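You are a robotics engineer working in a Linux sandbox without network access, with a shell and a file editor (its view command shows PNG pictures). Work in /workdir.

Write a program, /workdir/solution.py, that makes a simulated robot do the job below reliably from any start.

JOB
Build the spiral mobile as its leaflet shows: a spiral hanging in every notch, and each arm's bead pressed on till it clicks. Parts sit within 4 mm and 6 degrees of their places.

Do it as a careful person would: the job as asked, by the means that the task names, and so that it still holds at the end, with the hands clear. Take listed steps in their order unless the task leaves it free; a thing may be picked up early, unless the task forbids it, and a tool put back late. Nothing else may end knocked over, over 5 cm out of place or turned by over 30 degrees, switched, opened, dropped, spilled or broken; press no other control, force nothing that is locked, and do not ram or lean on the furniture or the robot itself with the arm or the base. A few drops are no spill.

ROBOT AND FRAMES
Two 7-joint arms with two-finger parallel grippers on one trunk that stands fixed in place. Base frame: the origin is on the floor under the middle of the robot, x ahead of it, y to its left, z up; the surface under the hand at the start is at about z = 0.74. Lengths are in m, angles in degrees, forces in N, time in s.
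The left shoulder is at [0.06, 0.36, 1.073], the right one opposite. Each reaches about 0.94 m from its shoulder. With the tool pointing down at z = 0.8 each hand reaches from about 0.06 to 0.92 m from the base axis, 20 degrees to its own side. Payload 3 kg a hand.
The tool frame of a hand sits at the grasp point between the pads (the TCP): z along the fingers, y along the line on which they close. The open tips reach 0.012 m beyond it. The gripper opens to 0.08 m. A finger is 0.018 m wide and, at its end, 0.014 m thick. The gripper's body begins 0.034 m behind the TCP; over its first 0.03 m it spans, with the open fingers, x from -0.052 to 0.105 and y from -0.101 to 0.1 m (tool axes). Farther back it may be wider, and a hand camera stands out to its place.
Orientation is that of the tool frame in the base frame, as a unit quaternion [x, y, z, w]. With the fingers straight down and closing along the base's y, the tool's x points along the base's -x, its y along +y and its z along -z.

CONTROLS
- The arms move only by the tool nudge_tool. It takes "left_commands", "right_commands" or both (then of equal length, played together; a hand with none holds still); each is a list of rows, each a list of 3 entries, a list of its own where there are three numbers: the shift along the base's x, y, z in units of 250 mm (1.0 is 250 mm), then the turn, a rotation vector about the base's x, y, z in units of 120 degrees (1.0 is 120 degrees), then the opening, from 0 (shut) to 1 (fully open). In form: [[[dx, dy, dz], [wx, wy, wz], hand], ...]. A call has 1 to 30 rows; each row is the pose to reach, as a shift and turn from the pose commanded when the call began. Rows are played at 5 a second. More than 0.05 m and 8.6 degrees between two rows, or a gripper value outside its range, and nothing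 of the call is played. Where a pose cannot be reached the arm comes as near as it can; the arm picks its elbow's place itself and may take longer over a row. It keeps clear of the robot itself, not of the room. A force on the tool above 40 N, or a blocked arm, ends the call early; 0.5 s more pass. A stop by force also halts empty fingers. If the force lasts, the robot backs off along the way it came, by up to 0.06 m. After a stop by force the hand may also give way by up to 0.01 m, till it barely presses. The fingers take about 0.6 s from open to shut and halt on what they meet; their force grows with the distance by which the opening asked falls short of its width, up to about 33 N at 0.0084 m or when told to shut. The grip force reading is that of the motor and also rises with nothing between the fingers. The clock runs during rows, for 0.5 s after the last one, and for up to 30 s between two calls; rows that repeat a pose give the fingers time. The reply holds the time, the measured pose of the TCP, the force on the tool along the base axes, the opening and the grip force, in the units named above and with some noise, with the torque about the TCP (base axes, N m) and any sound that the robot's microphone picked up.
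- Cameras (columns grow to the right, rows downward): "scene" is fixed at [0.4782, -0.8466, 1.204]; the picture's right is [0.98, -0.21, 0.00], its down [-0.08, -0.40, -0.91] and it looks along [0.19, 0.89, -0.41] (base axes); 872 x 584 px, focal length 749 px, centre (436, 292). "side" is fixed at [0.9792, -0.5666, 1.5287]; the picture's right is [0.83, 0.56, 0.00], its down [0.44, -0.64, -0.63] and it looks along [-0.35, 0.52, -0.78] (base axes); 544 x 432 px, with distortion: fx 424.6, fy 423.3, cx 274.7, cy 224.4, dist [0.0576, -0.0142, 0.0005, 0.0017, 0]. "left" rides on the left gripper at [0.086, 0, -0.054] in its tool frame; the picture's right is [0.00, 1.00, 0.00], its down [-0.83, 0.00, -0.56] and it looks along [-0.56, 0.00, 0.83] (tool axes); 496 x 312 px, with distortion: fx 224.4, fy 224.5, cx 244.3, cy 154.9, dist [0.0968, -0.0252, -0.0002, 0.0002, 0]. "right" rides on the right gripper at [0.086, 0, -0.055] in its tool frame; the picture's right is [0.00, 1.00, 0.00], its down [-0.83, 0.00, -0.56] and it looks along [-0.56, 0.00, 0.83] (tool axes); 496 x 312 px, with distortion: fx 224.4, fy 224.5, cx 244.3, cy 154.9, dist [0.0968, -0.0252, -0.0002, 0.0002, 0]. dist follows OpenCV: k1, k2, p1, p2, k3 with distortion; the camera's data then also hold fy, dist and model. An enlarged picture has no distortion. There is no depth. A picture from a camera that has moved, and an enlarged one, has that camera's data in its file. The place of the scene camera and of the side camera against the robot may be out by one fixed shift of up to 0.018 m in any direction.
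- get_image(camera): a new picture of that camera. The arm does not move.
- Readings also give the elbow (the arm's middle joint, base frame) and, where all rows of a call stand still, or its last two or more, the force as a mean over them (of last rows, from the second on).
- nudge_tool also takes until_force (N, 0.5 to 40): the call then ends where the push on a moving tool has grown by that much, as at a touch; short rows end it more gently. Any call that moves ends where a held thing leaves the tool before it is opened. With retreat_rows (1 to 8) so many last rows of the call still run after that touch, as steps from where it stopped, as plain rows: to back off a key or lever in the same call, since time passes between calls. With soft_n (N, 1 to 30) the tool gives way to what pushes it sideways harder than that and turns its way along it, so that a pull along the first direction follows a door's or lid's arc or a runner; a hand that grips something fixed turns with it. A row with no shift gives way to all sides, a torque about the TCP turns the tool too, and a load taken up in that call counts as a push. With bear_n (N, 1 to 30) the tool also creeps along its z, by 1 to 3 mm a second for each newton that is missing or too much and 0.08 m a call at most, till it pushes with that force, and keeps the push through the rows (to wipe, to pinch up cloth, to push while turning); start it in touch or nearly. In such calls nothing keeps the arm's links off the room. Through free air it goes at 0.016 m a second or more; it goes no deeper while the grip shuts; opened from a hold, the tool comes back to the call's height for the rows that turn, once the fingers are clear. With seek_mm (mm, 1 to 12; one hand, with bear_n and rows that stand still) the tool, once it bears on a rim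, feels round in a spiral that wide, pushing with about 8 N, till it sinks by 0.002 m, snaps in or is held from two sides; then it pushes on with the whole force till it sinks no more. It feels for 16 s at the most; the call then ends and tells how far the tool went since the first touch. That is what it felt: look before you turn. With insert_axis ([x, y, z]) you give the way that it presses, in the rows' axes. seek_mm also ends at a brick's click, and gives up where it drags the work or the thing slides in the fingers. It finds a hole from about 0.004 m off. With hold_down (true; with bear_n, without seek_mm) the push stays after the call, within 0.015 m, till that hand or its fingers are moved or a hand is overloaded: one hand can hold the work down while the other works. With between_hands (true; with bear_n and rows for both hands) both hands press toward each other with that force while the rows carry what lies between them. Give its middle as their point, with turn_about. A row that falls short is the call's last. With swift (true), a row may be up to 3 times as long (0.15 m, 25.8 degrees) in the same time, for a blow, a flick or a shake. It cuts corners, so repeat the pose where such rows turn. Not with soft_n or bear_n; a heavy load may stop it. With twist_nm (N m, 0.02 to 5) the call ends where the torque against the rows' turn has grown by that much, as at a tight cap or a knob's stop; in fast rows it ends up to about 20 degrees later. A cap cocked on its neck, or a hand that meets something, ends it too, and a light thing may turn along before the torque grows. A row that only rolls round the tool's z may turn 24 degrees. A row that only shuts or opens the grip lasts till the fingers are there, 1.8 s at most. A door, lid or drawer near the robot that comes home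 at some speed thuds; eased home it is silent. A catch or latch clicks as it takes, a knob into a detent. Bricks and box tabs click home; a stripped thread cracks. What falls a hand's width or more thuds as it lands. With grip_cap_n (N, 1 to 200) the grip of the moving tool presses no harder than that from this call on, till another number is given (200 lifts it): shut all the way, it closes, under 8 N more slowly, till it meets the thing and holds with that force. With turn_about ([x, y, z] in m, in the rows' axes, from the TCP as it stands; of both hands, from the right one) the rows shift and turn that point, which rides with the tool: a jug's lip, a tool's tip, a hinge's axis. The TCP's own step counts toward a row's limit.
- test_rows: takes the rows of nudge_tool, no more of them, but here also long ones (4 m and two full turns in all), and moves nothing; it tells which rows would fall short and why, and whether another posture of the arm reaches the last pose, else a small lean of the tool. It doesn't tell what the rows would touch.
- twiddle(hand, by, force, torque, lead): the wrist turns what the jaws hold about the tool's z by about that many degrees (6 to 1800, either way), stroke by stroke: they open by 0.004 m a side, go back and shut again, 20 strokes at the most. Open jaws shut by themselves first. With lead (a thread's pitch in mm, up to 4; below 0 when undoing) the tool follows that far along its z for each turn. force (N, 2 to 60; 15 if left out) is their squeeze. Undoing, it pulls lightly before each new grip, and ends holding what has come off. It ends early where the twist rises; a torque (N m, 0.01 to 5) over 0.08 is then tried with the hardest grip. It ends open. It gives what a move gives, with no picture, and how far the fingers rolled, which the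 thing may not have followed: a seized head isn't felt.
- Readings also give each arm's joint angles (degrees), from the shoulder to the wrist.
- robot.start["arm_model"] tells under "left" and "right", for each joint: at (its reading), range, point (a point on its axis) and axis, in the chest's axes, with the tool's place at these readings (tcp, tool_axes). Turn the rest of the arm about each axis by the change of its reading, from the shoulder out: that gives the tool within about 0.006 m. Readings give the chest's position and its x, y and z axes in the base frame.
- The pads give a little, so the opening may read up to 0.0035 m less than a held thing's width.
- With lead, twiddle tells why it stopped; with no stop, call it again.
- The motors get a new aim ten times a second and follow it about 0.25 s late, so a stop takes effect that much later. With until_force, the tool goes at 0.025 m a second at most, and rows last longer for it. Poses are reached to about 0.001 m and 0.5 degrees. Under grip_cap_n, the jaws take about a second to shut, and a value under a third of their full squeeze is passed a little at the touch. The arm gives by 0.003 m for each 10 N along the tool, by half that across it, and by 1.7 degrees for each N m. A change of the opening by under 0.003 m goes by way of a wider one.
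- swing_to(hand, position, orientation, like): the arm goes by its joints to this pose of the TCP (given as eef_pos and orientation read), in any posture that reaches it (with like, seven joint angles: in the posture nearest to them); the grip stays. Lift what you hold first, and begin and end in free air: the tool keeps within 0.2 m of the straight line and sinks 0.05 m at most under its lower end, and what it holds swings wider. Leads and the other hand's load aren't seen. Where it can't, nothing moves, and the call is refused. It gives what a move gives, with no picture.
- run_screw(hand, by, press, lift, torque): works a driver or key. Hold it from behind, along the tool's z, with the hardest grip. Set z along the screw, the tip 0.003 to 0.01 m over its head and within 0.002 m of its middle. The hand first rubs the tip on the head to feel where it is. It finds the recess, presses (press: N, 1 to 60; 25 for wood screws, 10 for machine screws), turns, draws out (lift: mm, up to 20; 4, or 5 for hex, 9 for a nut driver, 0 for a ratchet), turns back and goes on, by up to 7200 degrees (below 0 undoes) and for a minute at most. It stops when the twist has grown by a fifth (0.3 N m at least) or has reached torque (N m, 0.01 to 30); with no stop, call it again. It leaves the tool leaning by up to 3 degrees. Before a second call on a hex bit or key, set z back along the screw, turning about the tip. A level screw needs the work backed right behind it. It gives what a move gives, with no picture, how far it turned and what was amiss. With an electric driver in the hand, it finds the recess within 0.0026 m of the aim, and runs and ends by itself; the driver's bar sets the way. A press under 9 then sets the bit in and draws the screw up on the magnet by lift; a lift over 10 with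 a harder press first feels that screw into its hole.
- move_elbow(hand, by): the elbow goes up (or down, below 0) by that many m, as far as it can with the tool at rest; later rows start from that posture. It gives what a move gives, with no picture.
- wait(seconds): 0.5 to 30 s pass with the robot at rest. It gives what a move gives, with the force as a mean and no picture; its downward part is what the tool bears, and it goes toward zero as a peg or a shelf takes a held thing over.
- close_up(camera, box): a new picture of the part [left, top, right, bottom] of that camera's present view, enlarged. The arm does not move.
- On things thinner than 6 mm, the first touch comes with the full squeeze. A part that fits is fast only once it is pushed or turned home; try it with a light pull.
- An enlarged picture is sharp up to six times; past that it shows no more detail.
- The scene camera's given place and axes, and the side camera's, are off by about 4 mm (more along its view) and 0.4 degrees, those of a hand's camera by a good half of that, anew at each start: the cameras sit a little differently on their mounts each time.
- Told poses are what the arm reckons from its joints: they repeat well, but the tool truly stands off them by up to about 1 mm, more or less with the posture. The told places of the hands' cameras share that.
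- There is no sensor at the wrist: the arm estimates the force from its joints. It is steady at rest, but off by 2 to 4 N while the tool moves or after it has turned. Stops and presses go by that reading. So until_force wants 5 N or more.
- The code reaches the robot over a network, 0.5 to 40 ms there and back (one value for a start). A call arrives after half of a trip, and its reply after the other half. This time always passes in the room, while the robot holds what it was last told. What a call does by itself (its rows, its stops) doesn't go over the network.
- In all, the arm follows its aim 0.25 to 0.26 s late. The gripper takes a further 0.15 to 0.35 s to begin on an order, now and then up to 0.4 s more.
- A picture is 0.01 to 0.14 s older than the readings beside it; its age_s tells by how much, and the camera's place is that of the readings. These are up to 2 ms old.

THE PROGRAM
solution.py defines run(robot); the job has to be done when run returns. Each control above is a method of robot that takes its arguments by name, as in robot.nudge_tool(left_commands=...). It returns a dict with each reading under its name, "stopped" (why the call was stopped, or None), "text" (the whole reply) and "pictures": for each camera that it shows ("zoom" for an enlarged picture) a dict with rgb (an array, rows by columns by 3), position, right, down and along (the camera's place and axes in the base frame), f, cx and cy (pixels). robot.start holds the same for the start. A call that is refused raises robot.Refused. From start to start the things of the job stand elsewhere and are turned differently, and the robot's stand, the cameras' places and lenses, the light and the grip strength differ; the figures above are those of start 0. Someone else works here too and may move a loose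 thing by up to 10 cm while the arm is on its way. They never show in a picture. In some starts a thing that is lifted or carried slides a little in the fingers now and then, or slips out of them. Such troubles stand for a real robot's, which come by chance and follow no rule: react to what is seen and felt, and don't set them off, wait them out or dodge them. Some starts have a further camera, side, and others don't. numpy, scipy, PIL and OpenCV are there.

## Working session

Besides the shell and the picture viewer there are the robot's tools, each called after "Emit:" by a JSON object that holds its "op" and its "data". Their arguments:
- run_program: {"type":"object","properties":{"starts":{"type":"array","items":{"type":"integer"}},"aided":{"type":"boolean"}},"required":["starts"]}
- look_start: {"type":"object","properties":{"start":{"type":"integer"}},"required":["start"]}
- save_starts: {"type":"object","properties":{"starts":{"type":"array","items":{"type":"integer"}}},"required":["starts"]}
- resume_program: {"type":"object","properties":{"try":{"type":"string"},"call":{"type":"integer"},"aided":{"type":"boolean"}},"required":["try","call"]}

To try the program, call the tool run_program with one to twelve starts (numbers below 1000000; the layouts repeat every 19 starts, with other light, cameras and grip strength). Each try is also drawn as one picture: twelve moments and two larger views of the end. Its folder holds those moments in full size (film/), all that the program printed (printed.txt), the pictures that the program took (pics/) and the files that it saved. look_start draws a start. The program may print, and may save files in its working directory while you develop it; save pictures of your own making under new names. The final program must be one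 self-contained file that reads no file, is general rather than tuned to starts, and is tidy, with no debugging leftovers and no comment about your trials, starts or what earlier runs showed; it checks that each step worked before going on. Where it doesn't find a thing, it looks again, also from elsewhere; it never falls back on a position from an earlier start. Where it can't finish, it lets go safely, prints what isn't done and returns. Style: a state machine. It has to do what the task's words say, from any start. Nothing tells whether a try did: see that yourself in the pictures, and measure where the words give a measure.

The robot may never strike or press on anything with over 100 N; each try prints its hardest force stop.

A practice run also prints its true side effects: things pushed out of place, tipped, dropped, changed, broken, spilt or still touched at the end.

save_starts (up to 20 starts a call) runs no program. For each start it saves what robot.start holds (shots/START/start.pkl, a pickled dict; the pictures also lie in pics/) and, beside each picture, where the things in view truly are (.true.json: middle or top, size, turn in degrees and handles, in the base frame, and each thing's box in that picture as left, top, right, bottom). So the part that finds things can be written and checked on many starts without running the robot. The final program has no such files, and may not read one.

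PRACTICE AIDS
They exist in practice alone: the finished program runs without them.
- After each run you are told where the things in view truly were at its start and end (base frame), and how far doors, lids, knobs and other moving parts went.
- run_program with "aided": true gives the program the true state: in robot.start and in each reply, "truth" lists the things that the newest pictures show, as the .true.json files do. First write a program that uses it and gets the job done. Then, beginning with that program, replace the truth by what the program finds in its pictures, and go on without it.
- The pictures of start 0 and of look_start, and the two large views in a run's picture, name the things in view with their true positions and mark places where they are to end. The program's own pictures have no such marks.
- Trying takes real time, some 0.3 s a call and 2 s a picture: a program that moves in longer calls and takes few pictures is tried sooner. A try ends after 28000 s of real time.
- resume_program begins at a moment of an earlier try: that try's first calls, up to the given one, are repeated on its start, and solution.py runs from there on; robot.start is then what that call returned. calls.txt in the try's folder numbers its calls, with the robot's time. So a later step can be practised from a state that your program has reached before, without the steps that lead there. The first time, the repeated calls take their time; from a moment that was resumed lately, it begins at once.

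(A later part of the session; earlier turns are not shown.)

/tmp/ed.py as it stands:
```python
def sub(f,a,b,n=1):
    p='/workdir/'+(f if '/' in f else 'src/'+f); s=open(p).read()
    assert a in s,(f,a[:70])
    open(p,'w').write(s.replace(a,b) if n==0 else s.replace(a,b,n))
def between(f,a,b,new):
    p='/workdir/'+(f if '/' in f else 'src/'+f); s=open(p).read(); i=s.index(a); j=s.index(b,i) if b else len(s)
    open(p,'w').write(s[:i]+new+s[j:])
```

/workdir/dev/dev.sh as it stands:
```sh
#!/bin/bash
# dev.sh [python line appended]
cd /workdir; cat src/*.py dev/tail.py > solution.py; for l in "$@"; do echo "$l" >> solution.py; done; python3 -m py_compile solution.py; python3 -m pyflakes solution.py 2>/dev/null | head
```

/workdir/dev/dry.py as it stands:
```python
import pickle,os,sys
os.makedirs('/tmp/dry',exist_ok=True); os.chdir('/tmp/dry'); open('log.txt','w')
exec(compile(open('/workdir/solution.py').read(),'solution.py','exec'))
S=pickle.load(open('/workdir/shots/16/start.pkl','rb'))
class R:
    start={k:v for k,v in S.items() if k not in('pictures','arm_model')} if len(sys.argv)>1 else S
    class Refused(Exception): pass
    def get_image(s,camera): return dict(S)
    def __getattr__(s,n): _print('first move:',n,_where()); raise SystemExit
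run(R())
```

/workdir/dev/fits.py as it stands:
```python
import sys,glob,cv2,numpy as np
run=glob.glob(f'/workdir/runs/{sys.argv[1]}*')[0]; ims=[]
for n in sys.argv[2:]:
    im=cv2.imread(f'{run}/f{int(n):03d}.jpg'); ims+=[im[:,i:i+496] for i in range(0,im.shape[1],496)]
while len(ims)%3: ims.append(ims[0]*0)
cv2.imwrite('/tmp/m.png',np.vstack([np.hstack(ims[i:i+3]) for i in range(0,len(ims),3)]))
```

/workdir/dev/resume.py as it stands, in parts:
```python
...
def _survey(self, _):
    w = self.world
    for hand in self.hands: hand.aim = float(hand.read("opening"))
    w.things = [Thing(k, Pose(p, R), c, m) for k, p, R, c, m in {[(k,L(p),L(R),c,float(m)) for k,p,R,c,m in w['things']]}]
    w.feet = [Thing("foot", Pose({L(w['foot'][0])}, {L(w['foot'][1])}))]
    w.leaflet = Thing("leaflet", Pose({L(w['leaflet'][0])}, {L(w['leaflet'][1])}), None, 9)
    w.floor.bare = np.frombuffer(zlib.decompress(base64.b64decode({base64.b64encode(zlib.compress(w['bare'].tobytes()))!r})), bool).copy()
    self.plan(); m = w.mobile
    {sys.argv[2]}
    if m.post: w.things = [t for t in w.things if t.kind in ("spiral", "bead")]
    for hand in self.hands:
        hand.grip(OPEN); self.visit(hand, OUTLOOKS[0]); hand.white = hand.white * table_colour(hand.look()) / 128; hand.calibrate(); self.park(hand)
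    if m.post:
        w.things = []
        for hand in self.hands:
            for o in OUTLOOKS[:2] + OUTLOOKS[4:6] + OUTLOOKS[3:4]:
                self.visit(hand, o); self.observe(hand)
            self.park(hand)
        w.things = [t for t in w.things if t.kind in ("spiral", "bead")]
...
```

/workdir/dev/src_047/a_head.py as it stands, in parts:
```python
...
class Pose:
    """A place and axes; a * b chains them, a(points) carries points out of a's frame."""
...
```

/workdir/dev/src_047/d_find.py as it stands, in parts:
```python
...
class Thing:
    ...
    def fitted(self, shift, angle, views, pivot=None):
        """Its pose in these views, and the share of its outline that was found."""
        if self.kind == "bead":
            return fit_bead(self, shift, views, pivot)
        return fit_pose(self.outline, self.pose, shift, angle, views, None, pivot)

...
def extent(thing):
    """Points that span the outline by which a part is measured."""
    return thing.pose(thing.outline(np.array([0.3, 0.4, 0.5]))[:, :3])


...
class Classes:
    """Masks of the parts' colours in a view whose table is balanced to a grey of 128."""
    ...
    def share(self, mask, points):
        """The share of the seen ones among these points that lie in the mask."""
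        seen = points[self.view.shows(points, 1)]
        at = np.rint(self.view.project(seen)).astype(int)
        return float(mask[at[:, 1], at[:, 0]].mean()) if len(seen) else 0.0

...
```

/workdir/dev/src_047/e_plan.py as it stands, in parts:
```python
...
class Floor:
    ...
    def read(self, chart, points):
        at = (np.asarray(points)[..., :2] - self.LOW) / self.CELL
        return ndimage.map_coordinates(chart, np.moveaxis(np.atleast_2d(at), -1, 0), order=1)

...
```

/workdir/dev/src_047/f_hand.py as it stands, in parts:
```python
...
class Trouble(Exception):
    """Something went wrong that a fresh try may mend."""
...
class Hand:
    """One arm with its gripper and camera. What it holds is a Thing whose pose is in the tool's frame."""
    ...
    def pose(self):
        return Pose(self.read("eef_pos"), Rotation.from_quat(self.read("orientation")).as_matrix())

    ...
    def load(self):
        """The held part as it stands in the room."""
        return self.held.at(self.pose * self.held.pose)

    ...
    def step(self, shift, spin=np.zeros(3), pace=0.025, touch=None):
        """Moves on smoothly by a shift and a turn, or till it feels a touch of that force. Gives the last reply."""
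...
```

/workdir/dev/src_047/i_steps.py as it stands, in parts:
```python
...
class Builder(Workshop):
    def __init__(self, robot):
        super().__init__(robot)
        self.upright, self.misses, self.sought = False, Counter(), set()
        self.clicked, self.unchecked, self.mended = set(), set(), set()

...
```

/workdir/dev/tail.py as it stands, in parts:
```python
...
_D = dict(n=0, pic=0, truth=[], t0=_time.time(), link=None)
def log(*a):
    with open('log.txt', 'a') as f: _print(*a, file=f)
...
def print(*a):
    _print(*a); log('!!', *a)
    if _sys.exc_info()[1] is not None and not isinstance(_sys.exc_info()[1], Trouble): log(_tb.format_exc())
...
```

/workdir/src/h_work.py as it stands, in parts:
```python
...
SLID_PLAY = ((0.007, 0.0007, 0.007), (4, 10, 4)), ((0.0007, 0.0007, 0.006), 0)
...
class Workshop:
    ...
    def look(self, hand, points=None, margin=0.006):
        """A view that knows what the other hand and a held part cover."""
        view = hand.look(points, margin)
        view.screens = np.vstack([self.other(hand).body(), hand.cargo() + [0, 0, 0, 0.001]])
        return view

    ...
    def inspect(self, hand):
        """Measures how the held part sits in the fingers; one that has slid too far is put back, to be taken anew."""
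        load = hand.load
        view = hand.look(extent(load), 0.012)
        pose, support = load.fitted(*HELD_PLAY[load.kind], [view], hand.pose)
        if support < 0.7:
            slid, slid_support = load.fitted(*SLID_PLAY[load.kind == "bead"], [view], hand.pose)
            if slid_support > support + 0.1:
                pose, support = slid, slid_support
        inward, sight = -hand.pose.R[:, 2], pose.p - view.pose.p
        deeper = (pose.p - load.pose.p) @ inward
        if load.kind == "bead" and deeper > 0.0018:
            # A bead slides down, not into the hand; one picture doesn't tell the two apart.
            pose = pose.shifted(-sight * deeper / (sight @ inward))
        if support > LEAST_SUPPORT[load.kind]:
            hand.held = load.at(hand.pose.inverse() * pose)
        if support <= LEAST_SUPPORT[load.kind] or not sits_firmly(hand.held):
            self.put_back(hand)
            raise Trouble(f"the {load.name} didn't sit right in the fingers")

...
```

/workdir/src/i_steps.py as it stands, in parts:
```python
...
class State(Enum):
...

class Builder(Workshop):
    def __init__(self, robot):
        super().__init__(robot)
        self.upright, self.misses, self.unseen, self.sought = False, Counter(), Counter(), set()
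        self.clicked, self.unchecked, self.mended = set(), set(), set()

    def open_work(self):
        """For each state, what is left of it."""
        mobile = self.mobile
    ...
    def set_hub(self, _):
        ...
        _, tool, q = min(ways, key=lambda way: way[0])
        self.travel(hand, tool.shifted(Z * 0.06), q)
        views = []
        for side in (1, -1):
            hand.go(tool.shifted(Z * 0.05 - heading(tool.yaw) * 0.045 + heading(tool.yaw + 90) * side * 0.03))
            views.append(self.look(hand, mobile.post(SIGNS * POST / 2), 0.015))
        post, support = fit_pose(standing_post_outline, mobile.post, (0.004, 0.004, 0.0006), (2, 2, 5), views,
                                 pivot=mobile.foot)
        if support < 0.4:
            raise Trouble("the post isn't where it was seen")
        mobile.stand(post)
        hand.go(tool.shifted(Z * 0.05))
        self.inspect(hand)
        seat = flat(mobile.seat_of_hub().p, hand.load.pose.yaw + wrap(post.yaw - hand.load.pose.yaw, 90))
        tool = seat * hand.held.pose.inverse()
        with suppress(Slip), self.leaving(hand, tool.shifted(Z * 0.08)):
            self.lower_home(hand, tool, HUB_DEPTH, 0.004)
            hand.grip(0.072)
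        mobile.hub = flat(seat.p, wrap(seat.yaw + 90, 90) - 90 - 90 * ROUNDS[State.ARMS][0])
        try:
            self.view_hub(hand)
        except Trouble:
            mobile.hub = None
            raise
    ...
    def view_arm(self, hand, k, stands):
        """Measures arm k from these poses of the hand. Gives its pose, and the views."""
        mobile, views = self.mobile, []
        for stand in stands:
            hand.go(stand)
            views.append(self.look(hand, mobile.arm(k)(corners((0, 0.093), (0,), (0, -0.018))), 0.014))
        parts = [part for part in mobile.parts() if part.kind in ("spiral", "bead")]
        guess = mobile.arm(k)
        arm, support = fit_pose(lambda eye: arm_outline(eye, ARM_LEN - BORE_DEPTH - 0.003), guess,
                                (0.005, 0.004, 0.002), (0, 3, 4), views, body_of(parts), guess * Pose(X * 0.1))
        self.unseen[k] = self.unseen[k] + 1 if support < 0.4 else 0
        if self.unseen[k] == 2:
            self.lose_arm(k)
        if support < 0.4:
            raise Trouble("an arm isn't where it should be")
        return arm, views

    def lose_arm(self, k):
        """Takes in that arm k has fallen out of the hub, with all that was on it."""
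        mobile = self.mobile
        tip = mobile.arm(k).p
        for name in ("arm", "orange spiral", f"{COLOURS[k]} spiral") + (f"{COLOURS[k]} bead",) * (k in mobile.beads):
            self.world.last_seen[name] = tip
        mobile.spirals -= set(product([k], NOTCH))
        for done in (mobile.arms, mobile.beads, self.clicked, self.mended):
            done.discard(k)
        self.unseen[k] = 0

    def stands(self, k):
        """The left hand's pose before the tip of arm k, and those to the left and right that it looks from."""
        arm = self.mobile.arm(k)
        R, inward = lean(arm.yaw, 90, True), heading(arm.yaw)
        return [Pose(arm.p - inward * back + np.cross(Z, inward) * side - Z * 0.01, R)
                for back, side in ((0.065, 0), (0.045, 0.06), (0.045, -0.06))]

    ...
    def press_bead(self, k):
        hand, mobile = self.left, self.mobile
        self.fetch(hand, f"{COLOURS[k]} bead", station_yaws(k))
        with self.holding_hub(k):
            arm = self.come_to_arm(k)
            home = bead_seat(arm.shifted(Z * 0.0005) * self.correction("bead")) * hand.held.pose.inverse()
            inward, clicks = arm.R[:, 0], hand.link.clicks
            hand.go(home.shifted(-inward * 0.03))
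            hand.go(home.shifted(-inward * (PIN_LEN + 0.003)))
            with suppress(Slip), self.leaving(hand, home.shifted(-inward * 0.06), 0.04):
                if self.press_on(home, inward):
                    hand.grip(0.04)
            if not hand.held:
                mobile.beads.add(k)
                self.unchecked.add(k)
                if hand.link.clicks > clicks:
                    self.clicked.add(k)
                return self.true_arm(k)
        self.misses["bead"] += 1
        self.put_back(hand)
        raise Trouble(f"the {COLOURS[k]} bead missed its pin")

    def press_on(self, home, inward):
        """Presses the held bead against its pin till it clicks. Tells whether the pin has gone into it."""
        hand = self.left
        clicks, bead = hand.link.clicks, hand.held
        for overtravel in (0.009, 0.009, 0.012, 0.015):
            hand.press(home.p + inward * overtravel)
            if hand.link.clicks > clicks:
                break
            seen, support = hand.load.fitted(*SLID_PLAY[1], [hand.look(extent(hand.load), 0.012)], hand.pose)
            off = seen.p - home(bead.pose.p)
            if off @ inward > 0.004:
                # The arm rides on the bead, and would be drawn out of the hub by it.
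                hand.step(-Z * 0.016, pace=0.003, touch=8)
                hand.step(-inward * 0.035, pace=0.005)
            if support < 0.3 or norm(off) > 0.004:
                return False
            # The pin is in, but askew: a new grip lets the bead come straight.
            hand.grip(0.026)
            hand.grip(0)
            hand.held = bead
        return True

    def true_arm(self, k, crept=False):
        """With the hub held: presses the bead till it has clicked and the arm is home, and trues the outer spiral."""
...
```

```bash
cd /workdir && python3 - <<'E'
exec(open('dev/ed.py').read())
f='src/i_steps.py'
between(f,'''            seen, support = hand.load.fitted(*SLID_PLAY[1]''','''            # The pin is in, but askew''','''            view = hand.look(extent(hand.load), 0.012)
            seen = hand.load.fitted(*SLID_PLAY[1], [view], hand.pose)[0]
            past = (seen.p - home(bead.pose.p)) @ inward
            if past < -0.004 or shows_pin(Classes(view), seen.p, inward):
                if past > 0.004:
                    # The arm rides on the bead, and would be drawn out of the hub by it.
                    hand.step(-Z * 0.016, pace=0.003, touch=8)
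                    hand.step(-inward * 0.035, pace=0.005)
                return False
''')
sub(f,'''class Builder(Workshop):''','''def shows_pin(classes, bead, inward):
    """Whether bare metal is to be seen over or before a bead that has been pressed this way."""
    line, metal = bead + np.outer(np.linspace(0.003, 0.022, 20), inward), classes.grey & (classes.value > 0.4)
    return max(classes.share(metal, line + np.cross(Z, inward) * aside) for aside in (-0.002, 0, 0.002)) > 0.25


class Builder(Workshop):''')
sub(f,'''        self.unseen[k] = self.unseen[k] + 1 if support < 0.4 else 0
        if self.unseen[k] == 2:
            self.lose_arm(k)
        if support < 0.4:
            raise Trouble("an arm isn't where it should be")
        return arm, views
''','''        if support < 0.4:
            if k in self.suspect:
                self.lose_arm(k)
            self.suspect ^= {k}
            raise Trouble("an arm isn't where it should be")
        self.suspect.discard(k)
        return arm, views
''')
sub(f,'''            done.discard(k)
        self.unseen[k] = 0
''','''            done.discard(k)
''')
sub(f,'''self.upright, self.misses, self.unseen, self.sought = False, Counter(), Counter(), set()
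        self.clicked, self.unchecked, self.mended = set(), set(), set()''','''self.upright, self.misses, self.sought = False, Counter(), set()
        self.clicked, self.unchecked, self.mended, self.suspect = set(), set(), set(), set()''')
sub(f,'''                return self.true_arm(k)
        self.misses["bead"] += 1
''','''                return self.true_arm(k)
            self.misses["bead"] += 1
            self.suspect.add(k)
            self.view_arm(hand, k, self.stands(k)[1:])
''')
sub('src/h_work.py','deeper > 0.0018','deeper > 0.0015')
E
python3 dev/lint.py | tail -2; grep -n "def press_on" -A26 src/i_steps.py | cut -d- -f2-; sed -n 60,120p dev/tail.py | cut -c1-160 | grep -n "_wrap\|def " | head -20
```

```text
undefined []
2998 lines; >120: 0  >110: 143
509:    def press_on(self, home, inward):
        """Presses the held bead against its pin till it clicks. Tells whether the pin has gone into it."""
        hand = self.left
        clicks, bead = hand.link.clicks, hand.held
        for overtravel in (0.009, 0.009, 0.012, 0.015):
            hand.press(home.p + inward * overtravel)
            if hand.link.clicks > clicks:
                break
            view = hand.look(extent(hand.load), 0.012)
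            seen = hand.load.fitted(*SLID_PLAY[1], [view], hand.pose)[0]
            past = (seen.p - home(bead.pose.p)) @ inward
            if past < -0.004 or shows_pin(Classes(view), seen.p, inward):
                if past > 0.004:
                    # The arm rides on the bead, and would be drawn out of the hub by it.
                    hand.step(-Z * 0.016, pace=0.003, touch=8)
                    hand.step(-inward * 0.035, pace=0.005)
                return False
            # The pin is in, but askew: a new grip lets the bead come straight.
            hand.grip(0.026)
            hand.grip(0)
            hand.held = bead
        return True

    def true_arm(self, k, crept=False):
        """With the hub held: presses the bead till it has clicked and the arm is home, and trues the outer spiral."""
        hand, mobile = self.left, self.mobile
        front, *sides = self.stands(k)
2:def fit_bead(bead, shift, views, pivot=None):
8:def _wrap(cls, name):
10:    def wrapped(self, *a, **k):
28:def _state(self, name):
38:def _side(self, p, text):
43:def _pack(v): return dict(rgb=v.rgb.astype('f2'), p=v.pose.p, R=v.pose.R, f=v.f, c=v.centre, covered=v.covered, screens=v.screens, tool=(v.tool.p, v.tool.R))
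45:def find_fallen(views, part, possible):
58:def run(robot):
```

```bash
cd /workdir && python3 - <<'E'
import cv2,numpy as np
for r,n in (('048_start96',15),('048_start96',38),('048_start96',46),('048_start96',72),('047_start99',127),('047_start96',133)):
    im=(cv2.imread(f'runs/{r}/f{n:03d}.jpg')[...,::-1]/255.)**(1/.7)*230
    im=cv2.GaussianBlur(im,(0,0),.7)+2
    R,G,B=np.log(im).transpose(2,0,1); ch=np.hypot(R-(G+B)/2,.866*(G-B))
    print(n,[ ''.join('#' if c<.2 else '+' if c<.3 else '.' for c in ch[50:170:6,x]) for x in (232,246,260)])
E
dev/dev.sh && python3 dev/resume.py 047_start96 'm.foot = flat([0.6892, -0.1282, m.foot.p[2]]); t = m.turned(0.0); m.post, m.hub = t.post, t.hub; m.arms = set(range(4)); m.spirals = set(product(range(4), NOTCH)); self.place = m.foot.p.copy()' | sed 's/("spiral", "bead")\]/("bead",)]/' >> solution.py && cat >> solution.py <<'E'
_cor0 = Builder.correction
def _cor(self, kind):
    if kind == "bead":
        n = _D['bead_misses'] = self.misses["bead"]
        return Pose([0, 0, [-0.0035, -0.005, -0.005, 0][min(n, 3)]])
    return _cor0(self, kind)
Builder.correction = _cor
_step0 = Hand.step
def _step(self, *a, **k):
    if _sys._getframe(1).f_code.co_name == 'press_on' and _D.get('bead_misses') == 2:
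        log('   (old retreat)'); return
    return _step0(self, *a, **k)
Hand.step = _step
_sp0 = shows_pin
def shows_pin(classes, bead, inward):
    line, metal = bead + np.outer(np.linspace(0.003, 0.022, 20), inward), classes.grey & (classes.value > 0.4)
    log('   PIN', [classes.share(metal, line + np.cross(Z, inward) * aside) for aside in (-0.002, 0, 0.002)])
    return _sp0(classes, bead, inward)
ROUNDS[State.BEADS] = (2,)
Builder.finish = lambda self, _: setattr(self, 'upright', True)
E
python3 -m py_compile solution.py && python3 dev/dry.py r | tail -1
```

```text
15 ['......#######+......', '.....+##########....', '......##+####.......']
38 ['....................', '....................', '....................']
46 ['......++######......', '.....+#########.....', '....................']
72 ['....................', '...........#########', '..........+#########']
127 ['#######.............', '....................', '....................']
133 ['....................', '...........+########', '............+#######']
first move: nudge_tool grip<_survey
```

Emit:
{"op": "resume_program", "data": {"try": "047_start96", "call": 904}}

```text
start 96: the program ran to its end; ended at 3034 s after 1096 calls; force stops 0; side effects: mobile arm4 on the floor; picture: runs/049_start96/film.png
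truly, at the start (base frame, m): mobile foot middle [0.754, -0.063, 0.755], turned -123.0 degrees; mobile post middle [0.593, -0.217, 0.749], turned -73.0 degrees; mobile hub middle [0.618, -0.354, 0.762], turned 89.0 degrees; mobile arm middle [0.765, -0.307, 0.76], turned -104.0 degrees; mobile spiral middle [0.553, 0.068, 0.754], turned -95.0 degrees; mobile spiral middle [0.833, 0.197, 0.754], turned -91.0 degrees; mobile arm middle [0.756, -0.342, 0.76], turned -104.0 degrees; mobile spiral middle [0.784, 0.129, 0.754], turned -90.0 degrees; mobile spiral middle [0.545, 0.143, 0.754], turned -89.0 degrees; mobile arm middle [0.747, -0.376, 0.76], turned -104.0 degrees; mobile spiral middle [0.592, 0.197, 0.754], turned -92.0 degrees; mobile spiral middle [0.749, 0.07, 0.754], turned -90.0 degrees; mobile arm middle [0.738, -0.411, 0.76], turned -104.0 degrees; mobile spiral middle [0.788, 0.282, 0.754], turned -113.0 degrees; mobile spiral middle [0.609, 0.285, 0.754], turned -113.0 degrees; end bead middle [0.568, -0.012, 0.749], turned 23.0 degrees
truly, at the end (base frame, m): mobile foot middle [0.691, -0.127, 0.755], turned 0.0 degrees; mobile post middle [0.691, -0.127, 0.835], turned 90.0 degrees; mobile hub middle [0.691, -0.128, 0.926], turned -90.0 degrees; mobile arm middle [0.764, -0.128, 0.93], turned 90.0 degrees; mobile spiral middle [0.535, -0.053, 0.754], turned 86.0 degrees; mobile spiral middle [0.795, -0.127, 0.863], turned 93.0 degrees; mobile arm middle [0.691, -0.197, 0.93], turned -1.0 degrees; mobile spiral middle [0.692, -0.158, 0.868], turned 0.0 degrees; mobile spiral middle [0.508, -0.108, 0.754], turned -104.0 degrees; mobile arm middle [0.622, -0.13, 0.931], turned 93.0 degrees; mobile spiral middle [0.633, -0.13, 0.866], turned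 -87.0 degrees; mobile spiral middle [0.593, -0.131, 0.864], turned -87.0 degrees; mobile arm middle [0.335, -0.177, 0.004], turned -65.0 degrees; mobile spiral middle [0.754, -0.128, 0.865], turned 95.0 degrees; mobile spiral middle [0.691, -0.187, 0.865], turned -8.0 degrees; end bead middle [0.568, -0.012, 0.749], turned 23.0 degrees
Trouble with the beads: an arm isn't where it should be.
Trouble with the arms in the hub: the arm slipped out of the right hand.
Trouble with the arms in the hub: the orange spiral isn't where it was seen.
Trouble with the beads: the yellow bead missed its pin.
Trouble with the beads: an arm isn't where it should be.
Trouble with the outer spirals: the yellow spiral isn't where it was seen.
The mobile is built.
```

```bash
cd /workdir; L=runs/049_start96/log.txt; grep "^==\|^!!\|fit .*\(press_on\|inspect\|view_arm\)\|EXAM\|old retr\|_step<press_on\|PIN\|ring off" $L | sed 's/ q=.*//; s/ real=.*//; s/nudge //; s/ r=\[.*//' | cut -c1-125 | head -120
```

```text
== survey [None]
== press_bead [2]
== take ['left', 'yellow bead', True]
== turn_to [0]
   fit 3 view_arm<come_to_arm<press_bead sup=0.80 p=[ 0.5594 -0.1291  0.9298] yaw=0.1 d=[ 1.2 -1.4  1. ]
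   fit 4 inspect<come_to_arm<press_bead sup=1.00 p=[ 0.5007 -0.127   0.9193] yaw=-179.9 d=[-0. -0.  0.]
   fit 5 press_on<press_bead sup=0.75 p=[ 0.5606 -0.1307  0.9255] yaw=176.0 d=[ 0.  0. -3.]
   PIN [0.25, 0.4, 0.05]
   fit 6 view_arm<press_bead sup=0.16 p=[ 0.5551 -0.1221  0.9252] yaw=-2.2 d=[-3.4  5.6 -3.4]
!! Trouble with the beads: an arm isn't where it should be.
== fit_arm [2]
== put_back ['left']
== search ['arm']
   EXAM 7 arm views=3: 
   EXAM 8 arm views=3: [ 0.457 -0.178  0.751] yaw=-54 askew=8
== search ['orange spiral']
   EXAM 9 orange spiral views=3: [ 0.515 -0.169  0.755] yaw=-172 askew=2 roll=45
== search ['yellow spiral']
   EXAM 10 yellow spiral views=3: 
   EXAM 11 yellow spiral views=3: [ 0.461 -0.129  0.759] yaw=-180 askew=5 roll=3
== search ['yellow bead']
   EXAM 12 yellow bead views=3: [ 0.5  -0.28  0.75] yaw=-90 askew=45
== fit_arm [2]
== roll ['arm']
== relay ['arm']
== take ['right', 'arm', False]
!! SLIP the arm slipped out of the right hand lay_over<lay_down<relay<free [ 0.5637 -0.2604  0.7844]
!! Trouble with the arms in the hub: the arm slipped out of the right hand.
== search ['arm']
   EXAM 14 arm views=3: 
   EXAM 15 arm views=3: 
   EXAM 16 arm views=3: [ 0.546 -0.16   0.744] yaw=-18 askew=0
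== fit_arm [2]
== relay ['arm']
== drag ['arm']
== roll ['arm']
== relay ['orange spiral']
== take ['right', 'orange spiral', False]
!! Trouble with the arms in the hub: the orange spiral isn't where it was seen.
== search ['orange spiral']
   EXAM 17 orange spiral views=3: [ 0.51  -0.23   0.755] yaw=164 askew=1 roll=0
== fit_arm [2]
== relay ['arm']
== take ['right', 'arm', False]
== search ['arm']
   EXAM 19 arm views=3: [0.601 0.018 0.743] yaw=-19 askew=0
== fit_arm [2]
== turn_to [-270]
== take ['right', 'arm', True]
   fit 24 inspect<fit_arm sup=0.94 p=[ 0.6901 -0.2786  1.0089] yaw=89.6 d=[ 0.7  0.1 -1.4]
== seat_arm [2]
   fit 30 view_arm<seat_arm<fit_arm sup=0.94 p=[ 0.6904 -0.256   0.933 ] yaw=89.7 d=[-2.7 -2.3  0.1]
   fit 32 view_arm<seat_arm<fit_arm sup=0.94 p=[ 0.6906 -0.2535  0.9358] yaw=90.0 d=[ 0.  -3.5  1.6]
== hang_inner [2]
== take ['left', 'orange spiral', True]
== turn_to [0]
   fit 36 inspect<come_to_arm<hang<hang_inner sup=0.90 p=[ 0.5136 -0.0673  0.9644] yaw=50.7 d=[-0.9 -0.   0.3]
   fit 37 view_arm<come_to_arm<hang<hang_inner sup=0.87 p=[ 0.5578 -0.1328  0.9307] yaw=1.9 d=[ 0.3 -4.8  0.7]
   fit 38 inspect<come_to_arm<hang<hang_inner sup=0.87 p=[ 0.4933 -0.1281  0.9646] yaw=47.2 d=[-0.1  0.1 -0. ]
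== thread ['inner', (-0.035, -0.012)]
   fit 39 view_arm<true_up<hang<hang_inner sup=0.70 p=[ 0.5576 -0.1331  0.9294] yaw=1.9 d=[ 0.  -5.1 -0.6]
== find_ring ['inner', 'orange']
   ring off 1.3/1
== hang_outer [2]
== take ['left', 'yellow spiral', True]
== turn_to [0]
   fit 41 inspect<come_to_arm<hang<hang_outer sup=0.84 p=[ 0.5156 -0.0673  0.9648] yaw=45.9 d=[-0.3 -0.4  0.3]
   fit 42 view_arm<come_to_arm<hang<hang_outer sup=0.87 p=[ 0.5585 -0.1327  0.9295] yaw=2.0 d=[ 0.9 -4.8 -0.5]
   fit 43 inspect<come_to_arm<hang<hang_outer sup=0.85 p=[ 0.4956 -0.1276  0.965 ] yaw=131.6 d=[ 0.  -0.   0.1]
== thread ['outer', (-0.035, -0.012)]
   fit 44 view_arm<true_up<hang<hang_outer sup=0.75 p=[ 0.5595 -0.133   0.9274] yaw=2.0 d=[ 1.8 -5.1 -2.6]
== find_ring ['outer', 'yellow']
   ring off -0.6/-0
== press_bead [2]
== roll ['yellow bead']
== relay ['yellow bead']
== take ['right', 'yellow bead', False]
== search ['yellow bead']
   EXAM 46 yellow bead views=3: [ 0.515 -0.298  0.75 ] yaw=-168 askew=145
== press_bead [2]
== roll ['yellow bead']
== relay ['yellow bead']
== take ['right', 'yellow bead', False]
== search ['yellow bead']
   EXAM 48 yellow bead views=3: [ 0.51 -0.28  0.75] yaw=60 askew=150
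== press_bead [2]
== roll ['yellow bead']
== relay ['yellow bead']
== take ['right', 'yellow bead', False]
== search ['yellow bead']
   EXAM 50 yellow bead views=3: [ 0.497 -0.277  0.749] yaw=138 askew=85
== press_bead [2]
== roll ['yellow bead']
== relay ['yellow bead']
== take ['right', 'yellow bead', False]
== search ['yellow bead']
   EXAM 52 yellow bead views=3: [ 0.493 -0.273  0.748] yaw=-180 askew=0
== press_bead [2]
== take ['left', 'yellow bead', True]
== turn_to [0]
   fit 55 view_arm<come_to_arm<press_bead sup=0.78 p=[ 0.5584 -0.133   0.9295] yaw=2.0 d=[ 0.1 -5.   0.8]
   fit 56 inspect<come_to_arm<press_bead sup=0.97 p=[ 0.4999 -0.1283  0.9196] yaw=-179.9 d=[-0.   0.   0.4]
   fit 57 press_on<press_bead sup=0.90 p=[ 0.5685 -0.1317  0.9256] yaw=175.8 d=[-0.2 -0.  -0.9]
   PIN [0.05, 0.3, 0.25]
[588] t=2245 l step<_step<press_on<press_bead p=[0.5632, -0.1331, 0.9092] F=[0.2, 0.3, 0.0] o=0.0182
[589] t=2247 l step<_step<press_on<press_bead p=[0.5283, -0.1339, 0.9077] F=[1.9, 0.9, 0.3] o=0.0182
   fit 58 view_arm<press_bead sup=0.75 p=[ 0.559  -0.1325  0.9299] yaw=1.6 d=[ 0.8 -4.5  1.1]
== put_back ['left']
!! Trouble with the beads: the yellow bead missed its pin.
== search ['yellow bead']
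   EXAM 59 yellow bead views=3: [ 0.496 -0.274  0.748] yaw=-180 askew=0
== press_bead [2]
== take ['left', 'yellow bead', True]
== turn_to [0]
   fit 64 view_arm<come_to_arm<press_bead sup=0.82 p=[ 0.5604 -0.133   0.9294] yaw=2.2 d=[ 2.  -3.9  0.6]
   fit 65 inspect<come_to_arm<press_bead sup=1.00 p=[ 0.4994 -0.1301  0.9199] yaw=-179.5 d=[-0.  -0.   0.4]
   fit 66 press_on<press_bead sup=0.80 p=[ 0.5702 -0.1322  0.9253] yaw=178.7 d=[-0.1  0.  -1.3]
   PIN [0.0, 0.25, 0.3]
   (old retreat)
   (old retreat)
```

View /workdir/runs/049_start96/film.png

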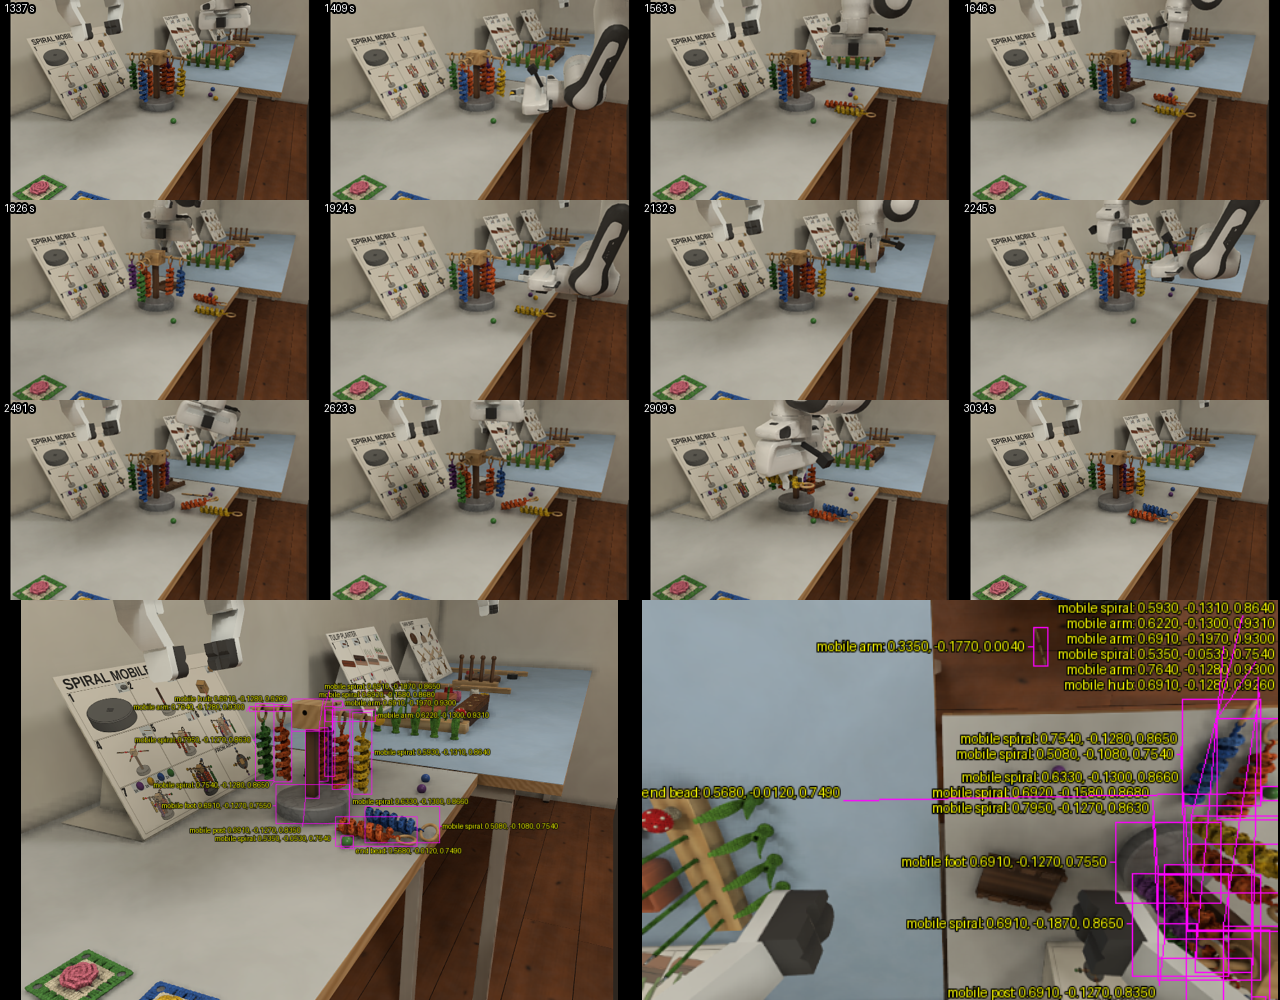

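```bash
cd /workdir && L=runs/049_start96/log.txt; n=$(grep -n "old retreat" $L | tail -1 | cut -d: -f1); tail -n +$n $L | grep "^==\|^!!\|EXAM\|fit .*fit_hub<view_hub\|stopped\|touch" | sed 's/ q=.*//; s/ real=.*//; s/nudge //; s/ yaw=\([-0-9.]*\) d=/ y\1 d=/' | cut -c1-135 | head -70
```

```text
!! Trouble with the beads: an arm isn't where it should be.
== fit_arm [2]
== put_back ['left']
== search ['arm']
   EXAM 68 arm views=3: 
   EXAM 69 arm views=3: 
   EXAM 70 arm views=3: [ 0.589 -0.289  0.744] yaw=10 askew=1
== search ['orange spiral']
   EXAM 71 orange spiral views=3: [ 0.522 -0.13   0.778] yaw=-177 askew=21 roll=1
== search ['yellow spiral']
   EXAM 72 yellow spiral views=3: 
   EXAM 73 yellow spiral views=3: [ 0.441 -0.142  0.752] yaw=-176 askew=0 roll=-2
== search ['yellow bead']
   EXAM 74 yellow bead views=3: [ 0.497 -0.275  0.748] yaw=-180 askew=0
== fit_arm [2]
== turn_to [-270]
   fit 75 fit_hub<view_hub<grip_hub<turn_to sup=0.92 p=[ 0.6912 -0.128   0.9261] y1.5 d=[2.  0.2 0.1] r=[-0.1  1.   1.1] 
   fit 76 fit_hub<view_hub<turn_to<fetch sup=0.90 p=[ 0.6892 -0.1265  0.9261] y89.5 d=[ 1.7 -0.1  0.1] r=[-0.2  0.8 -1.3] 
== take ['right', 'arm', True]
== seat_arm [2]
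   fit 84 fit_hub<view_hub<seat_arm<fit_arm sup=0.92 p=[ 0.6893 -0.1227  0.9259] y88.2 d=[ 4.  -0.3 -0.1] r=[-0.   1.2 -1.6] 
   fit 86 fit_hub<view_hub<seat_arm<fit_arm sup=0.97 p=[ 0.6895 -0.1221  0.9259] y88.2 d=[ 0.6 -0.2  0. ] r=[ 0.   0.5 -0. ] 
   fit 88 fit_hub<view_hub<seat_arm<fit_arm sup=0.98 p=[ 0.6893 -0.1224  0.9259] y88.1 d=[-0.3  0.2 -0.1] r=[-0.1  0.  -0.1] 
== hang_inner [2]
== roll ['orange spiral']
== relay ['orange spiral']
== take ['right', 'orange spiral', False]
[856] t=2653 r step<_step<go<lay_down p=[0.5346, 0.0406, 0.8015] F=[-0.5, 0.1, 1.3] o=0.0272
== search ['orange spiral']
   EXAM 91 orange spiral views=3: [0.541 0.039 0.753] yaw=-178 askew=1 roll=-0 | [ 0.534 -0.037  0.758] yaw=178 askew=5 roll=44
== hang_inner [2]
== roll ['orange spiral']
[886] t=2710 r step<_step<stroke<stroke p=[0.5378, -0.0307, 0.7825] F=[0.4, 0.5, 0.1] o=0.0
== hang_inner [2]
== turn_to [0]
   fit 92 fit_hub<view_hub<grip_hub<turn_to sup=0.91 p=[ 0.6938 -0.1204  0.9262] y86.3 d=[ 2.2 -4.4  0.4] r=[ 1.4  0.3 -1.8] 
   fit 93 fit_hub<view_hub<turn_to<fetch sup=0.95 p=[ 0.6897 -0.1265  0.9261] y1.1 d=[0.5 1.7 0.1] r=[0.7 0.3 2.4] 
== take ['left', 'orange spiral', True]
== turn_to [0]
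== thread ['inner', (-0.035, -0.012)]
== find_ring ['inner', 'orange']
== hang_outer [2]
== take ['left', 'yellow spiral', True]
!! Trouble with the outer spirals: the yellow spiral isn't where it was seen.
== search ['yellow spiral']
   EXAM 100 yellow spiral views=3: [ 0.436 -0.143  0.756] yaw=166 askew=2 roll=2
== hang_outer [2]
== relay ['yellow spiral']
== take ['right', 'yellow spiral', False]
== search ['yellow spiral']
   EXAM 102 yellow spiral views=3: [0.54  0.059 0.755] yaw=166 askew=2 roll=0
== hang_outer [2]
== take ['left', 'yellow spiral', True]
== turn_to [0]
   fit 104 fit_hub<view_hub<grip_hub<turn_to sup=0.91 p=[ 0.6903 -0.1262  0.9261] y1.2 d=[ 0.6  0.3 -0. ] r=[0.3 0.  0.1] 
   fit 105 fit_hub<view_hub<turn_to<hang sup=0.80 p=[ 0.691  -0.1294  0.9261] y-0.3 d=[ 1.8 -1.1  0.1] r=[0.8 0.5 0.3] 
== thread ['outer', (-0.035, -0.012)]
== find_ring ['outer', 'yellow']
== press_bead [2]
== take ['left', 'yellow bead', True]
== turn_to [0]
   fit 111 fit_hub<view_hub<grip_hub<holding_hub sup=0.99 p=[ 0.691  -0.1286  0.9262] y-0.3 d=[0.  0.7 0.1] r=[ 0.1 -0.2  0. ] 
== true_arm [2]
== find_ring ['outer', 'yellow']
== let_go []
!! The mobile is built.
```

```bash
cd /workdir && L=runs/049_start96/log.txt; n=$(grep -n "fit 88 " $L | cut -d: -f1); sed -n "$((n+1)),$((n+32))p" $L | sed 's/nudge //; s/_step<//; s/swing_to<//' | cut -c1-160; python3 dev/fits.py 049_start96 88 90 91
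```

```text
   fit 89 view_arm<seat_arm<fit_arm sup=0.93 p=[ 0.6875 -0.2542  0.9357] yaw=89.4 d=[-1.1 -2.6  1.4] r=[-0.   0.4  1.3] 
== hang_inner [2] real=1001
== roll ['orange spiral'] real=1001
== relay ['orange spiral'] real=1001
== take ['right', 'orange spiral', False] real=1001
[840] t=2619 l step<travel<travel p=[0.5376, -0.0088, 1.2754] F=[0.0, -1.2, 1.3] o=0.035 q=[32, -4, 5, 99, 0, 65, 0]  
[841] t=2622 swing l swing<cross_to<travel p=[0.4608, 0.4691, 1.1001] F=[-0.4, -1.1, 3.9] o=0.035 q=[-13, -18, -1, 132, -3, 76, -13]  
[842] t=2623 r grip<take<relay<free p=[0.6489, -0.2057, 1.0143] F=[-0.1, -0.3, -0.2] o=0.0795 q=[8, 14, 8, 110, -4, 57, -73]  
[843] t=2627 swing r swing<cross_to<travel p=[0.5168, -0.1301, 0.9903] F=[3.8, -3.3, 1.5] o=0.0795 q=[27, -6, 0, 144, -20, 24, 41]  
[844] t=2632 r step<go<travel p=[0.5162, -0.1304, 0.8891] F=[-1.2, 0.9, -1.3] o=0.0795 q=[27, 9, -3, 144, -38, 10, 58]  
   fit 90 close_in<take<relay<free sup=0.74 p=[ 0.4697 -0.1335  0.7976] yaw=-177.3 d=[-0.1  0.8 -0.1] r=[-0.5 -0.8 -0. ] 
[847] t=2633 r grip<take<relay<free p=[0.5161, -0.1303, 0.8892] F=[-0.9, 1.2, -0.9] o=0.0456 q=[28, 9, -4, 144, -40, 11, 59]  
[848] t=2634 r step<go<take p=[0.5161, -0.1311, 0.8391] F=[-1.4, 0.0, -0.5] o=0.0456 q=[33, 17, -11, 142, -52, 4, 71]  
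[849] t=2637 r step<go<take p=[0.5163, -0.1315, 0.7797] F=[0.1, 0.8, 0.5] o=0.0456 q=[44, 30, -24, 137, -59, -5, 82]  
[850] t=2639 r grip<take<relay<free p=[0.5161, -0.1312, 0.7798] F=[0.6, 0.4, 0.8] o=0.0274 q=[44, 30, -24, 137, -59, -5, 82]  
[851] t=2640 r step<go<leaving p=[0.5161, -0.1313, 0.8293] F=[0.0, -1.0, -0.5] o=0.0274 q=[35, 19, -14, 141, -54, 3, 74]  
[852] t=2644 r step<travel<travel p=[0.5156, -0.131, 1.0294] F=[-0.4, 0.6, -0.3] o=0.0272 q=[28, -10, 0, 143, -17, 30, 39]  ['heard: thud, thud']
[853] t=2646 r glide<cross_to<travel<travel p=[0.5233, -0.0059, 0.9648] F=[0.1, 0.2, 0.1] o=0.0272 q=[32, 8, 6, 130, -25, 28, 56]  ['heard: thud']
[854] t=2648 r glide<cross_to<travel<travel p=[0.5335, 0.0402, 0.8669] F=[-0.1, 1.0, -0.8] o=0.0272 q=[36, 25, 4, 120, -31, 24, 65]  
[855] t=2650 swing r glide<cross_to<travel p=[0.5339, 0.0398, 0.8671] F=[0.5, -0.1, -0.8] o=0.0272 q=[47, 25, -7, 121, -24, 21, 60]  
[856] t=2653 r step<go<lay_down p=[0.5346, 0.0406, 0.8015] F=[-0.5, 0.1, 1.3] o=0.0272 q=[48, 34, -9, 119, -26, 14, 63] stopped in row 4 (right hand): the force
[857] t=2654 r step<lay_over<lay_down p=[0.5349, 0.04, 0.8139] F=[-0.6, 1.1, 0.6] o=0.0272 q=[48, 32, -9, 120, -25, 15, 62]  
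[858] t=2655 r step<go<lay_over p=[0.5489, 0.0402, 0.8143] F=[-1.0, 1.1, 0.6] o=0.0272 q=[47, 34, -8, 118, -25, 16, 60]  
[859] t=2656 r step<go<lay_over p=[0.5488, 0.0402, 0.802] F=[-0.7, 0.8, 0.5] o=0.0272 q=[47, 35, -8, 117, -24, 15, 61]  
[860] t=2658 r lay_over<lay_down<relay<free p=[0.5488, 0.0402, 0.802] F=[-0.8, 0.3, 0.5] o=0.0274 q=[47, 35, -8, 117, -24, 15, 61]  
[861] t=2663 r lay_over<lay_down<relay<free p=[0.5341, 0.0404, 0.757] F=[1.3, 0.5, 0.8] o=0.0274 q=[50, 40, -11, 117, -26, 10, 65]  
[862] t=2664 r lay_over<lay_down<relay<free p=[0.5342, 0.0403, 0.757] F=[1.1, 0.0, 0.6] o=0.0272 q=[50, 40, -11, 117, -26, 10, 65]  
[863] t=2665 r grip<lay_down<relay<free p=[0.5342, 0.0404, 0.757] F=[0.9, 0.0, 0.5] o=0.0462 q=[50, 40, -11, 117, -26, 10, 65]  
[864] t=2668 r step<go<leaving p=[0.5338, 0.0391, 0.8667] F=[0.7, 0.8, -0.2] o=0.0462 q=[47, 25, -7, 122, -23, 21, 59]  
== search ['orange spiral'] real=1036
[865] t=2669 swing r swing<cross_to<travel p=[0.5856, -0.0172, 1.0069] F=[0.6, -0.1, -0.9] o=0.0462 q=[41, 10, -8, 123, -20, 27, 49]  
[866] t=2672 swing r swing<cross_to<travel p=[0.4947, -0.4336, 1.155] F=[-0.4, 1.0, -1.2] o=0.0462 q=[-6, -23, -1, 131, -5, 69, -5]  
```

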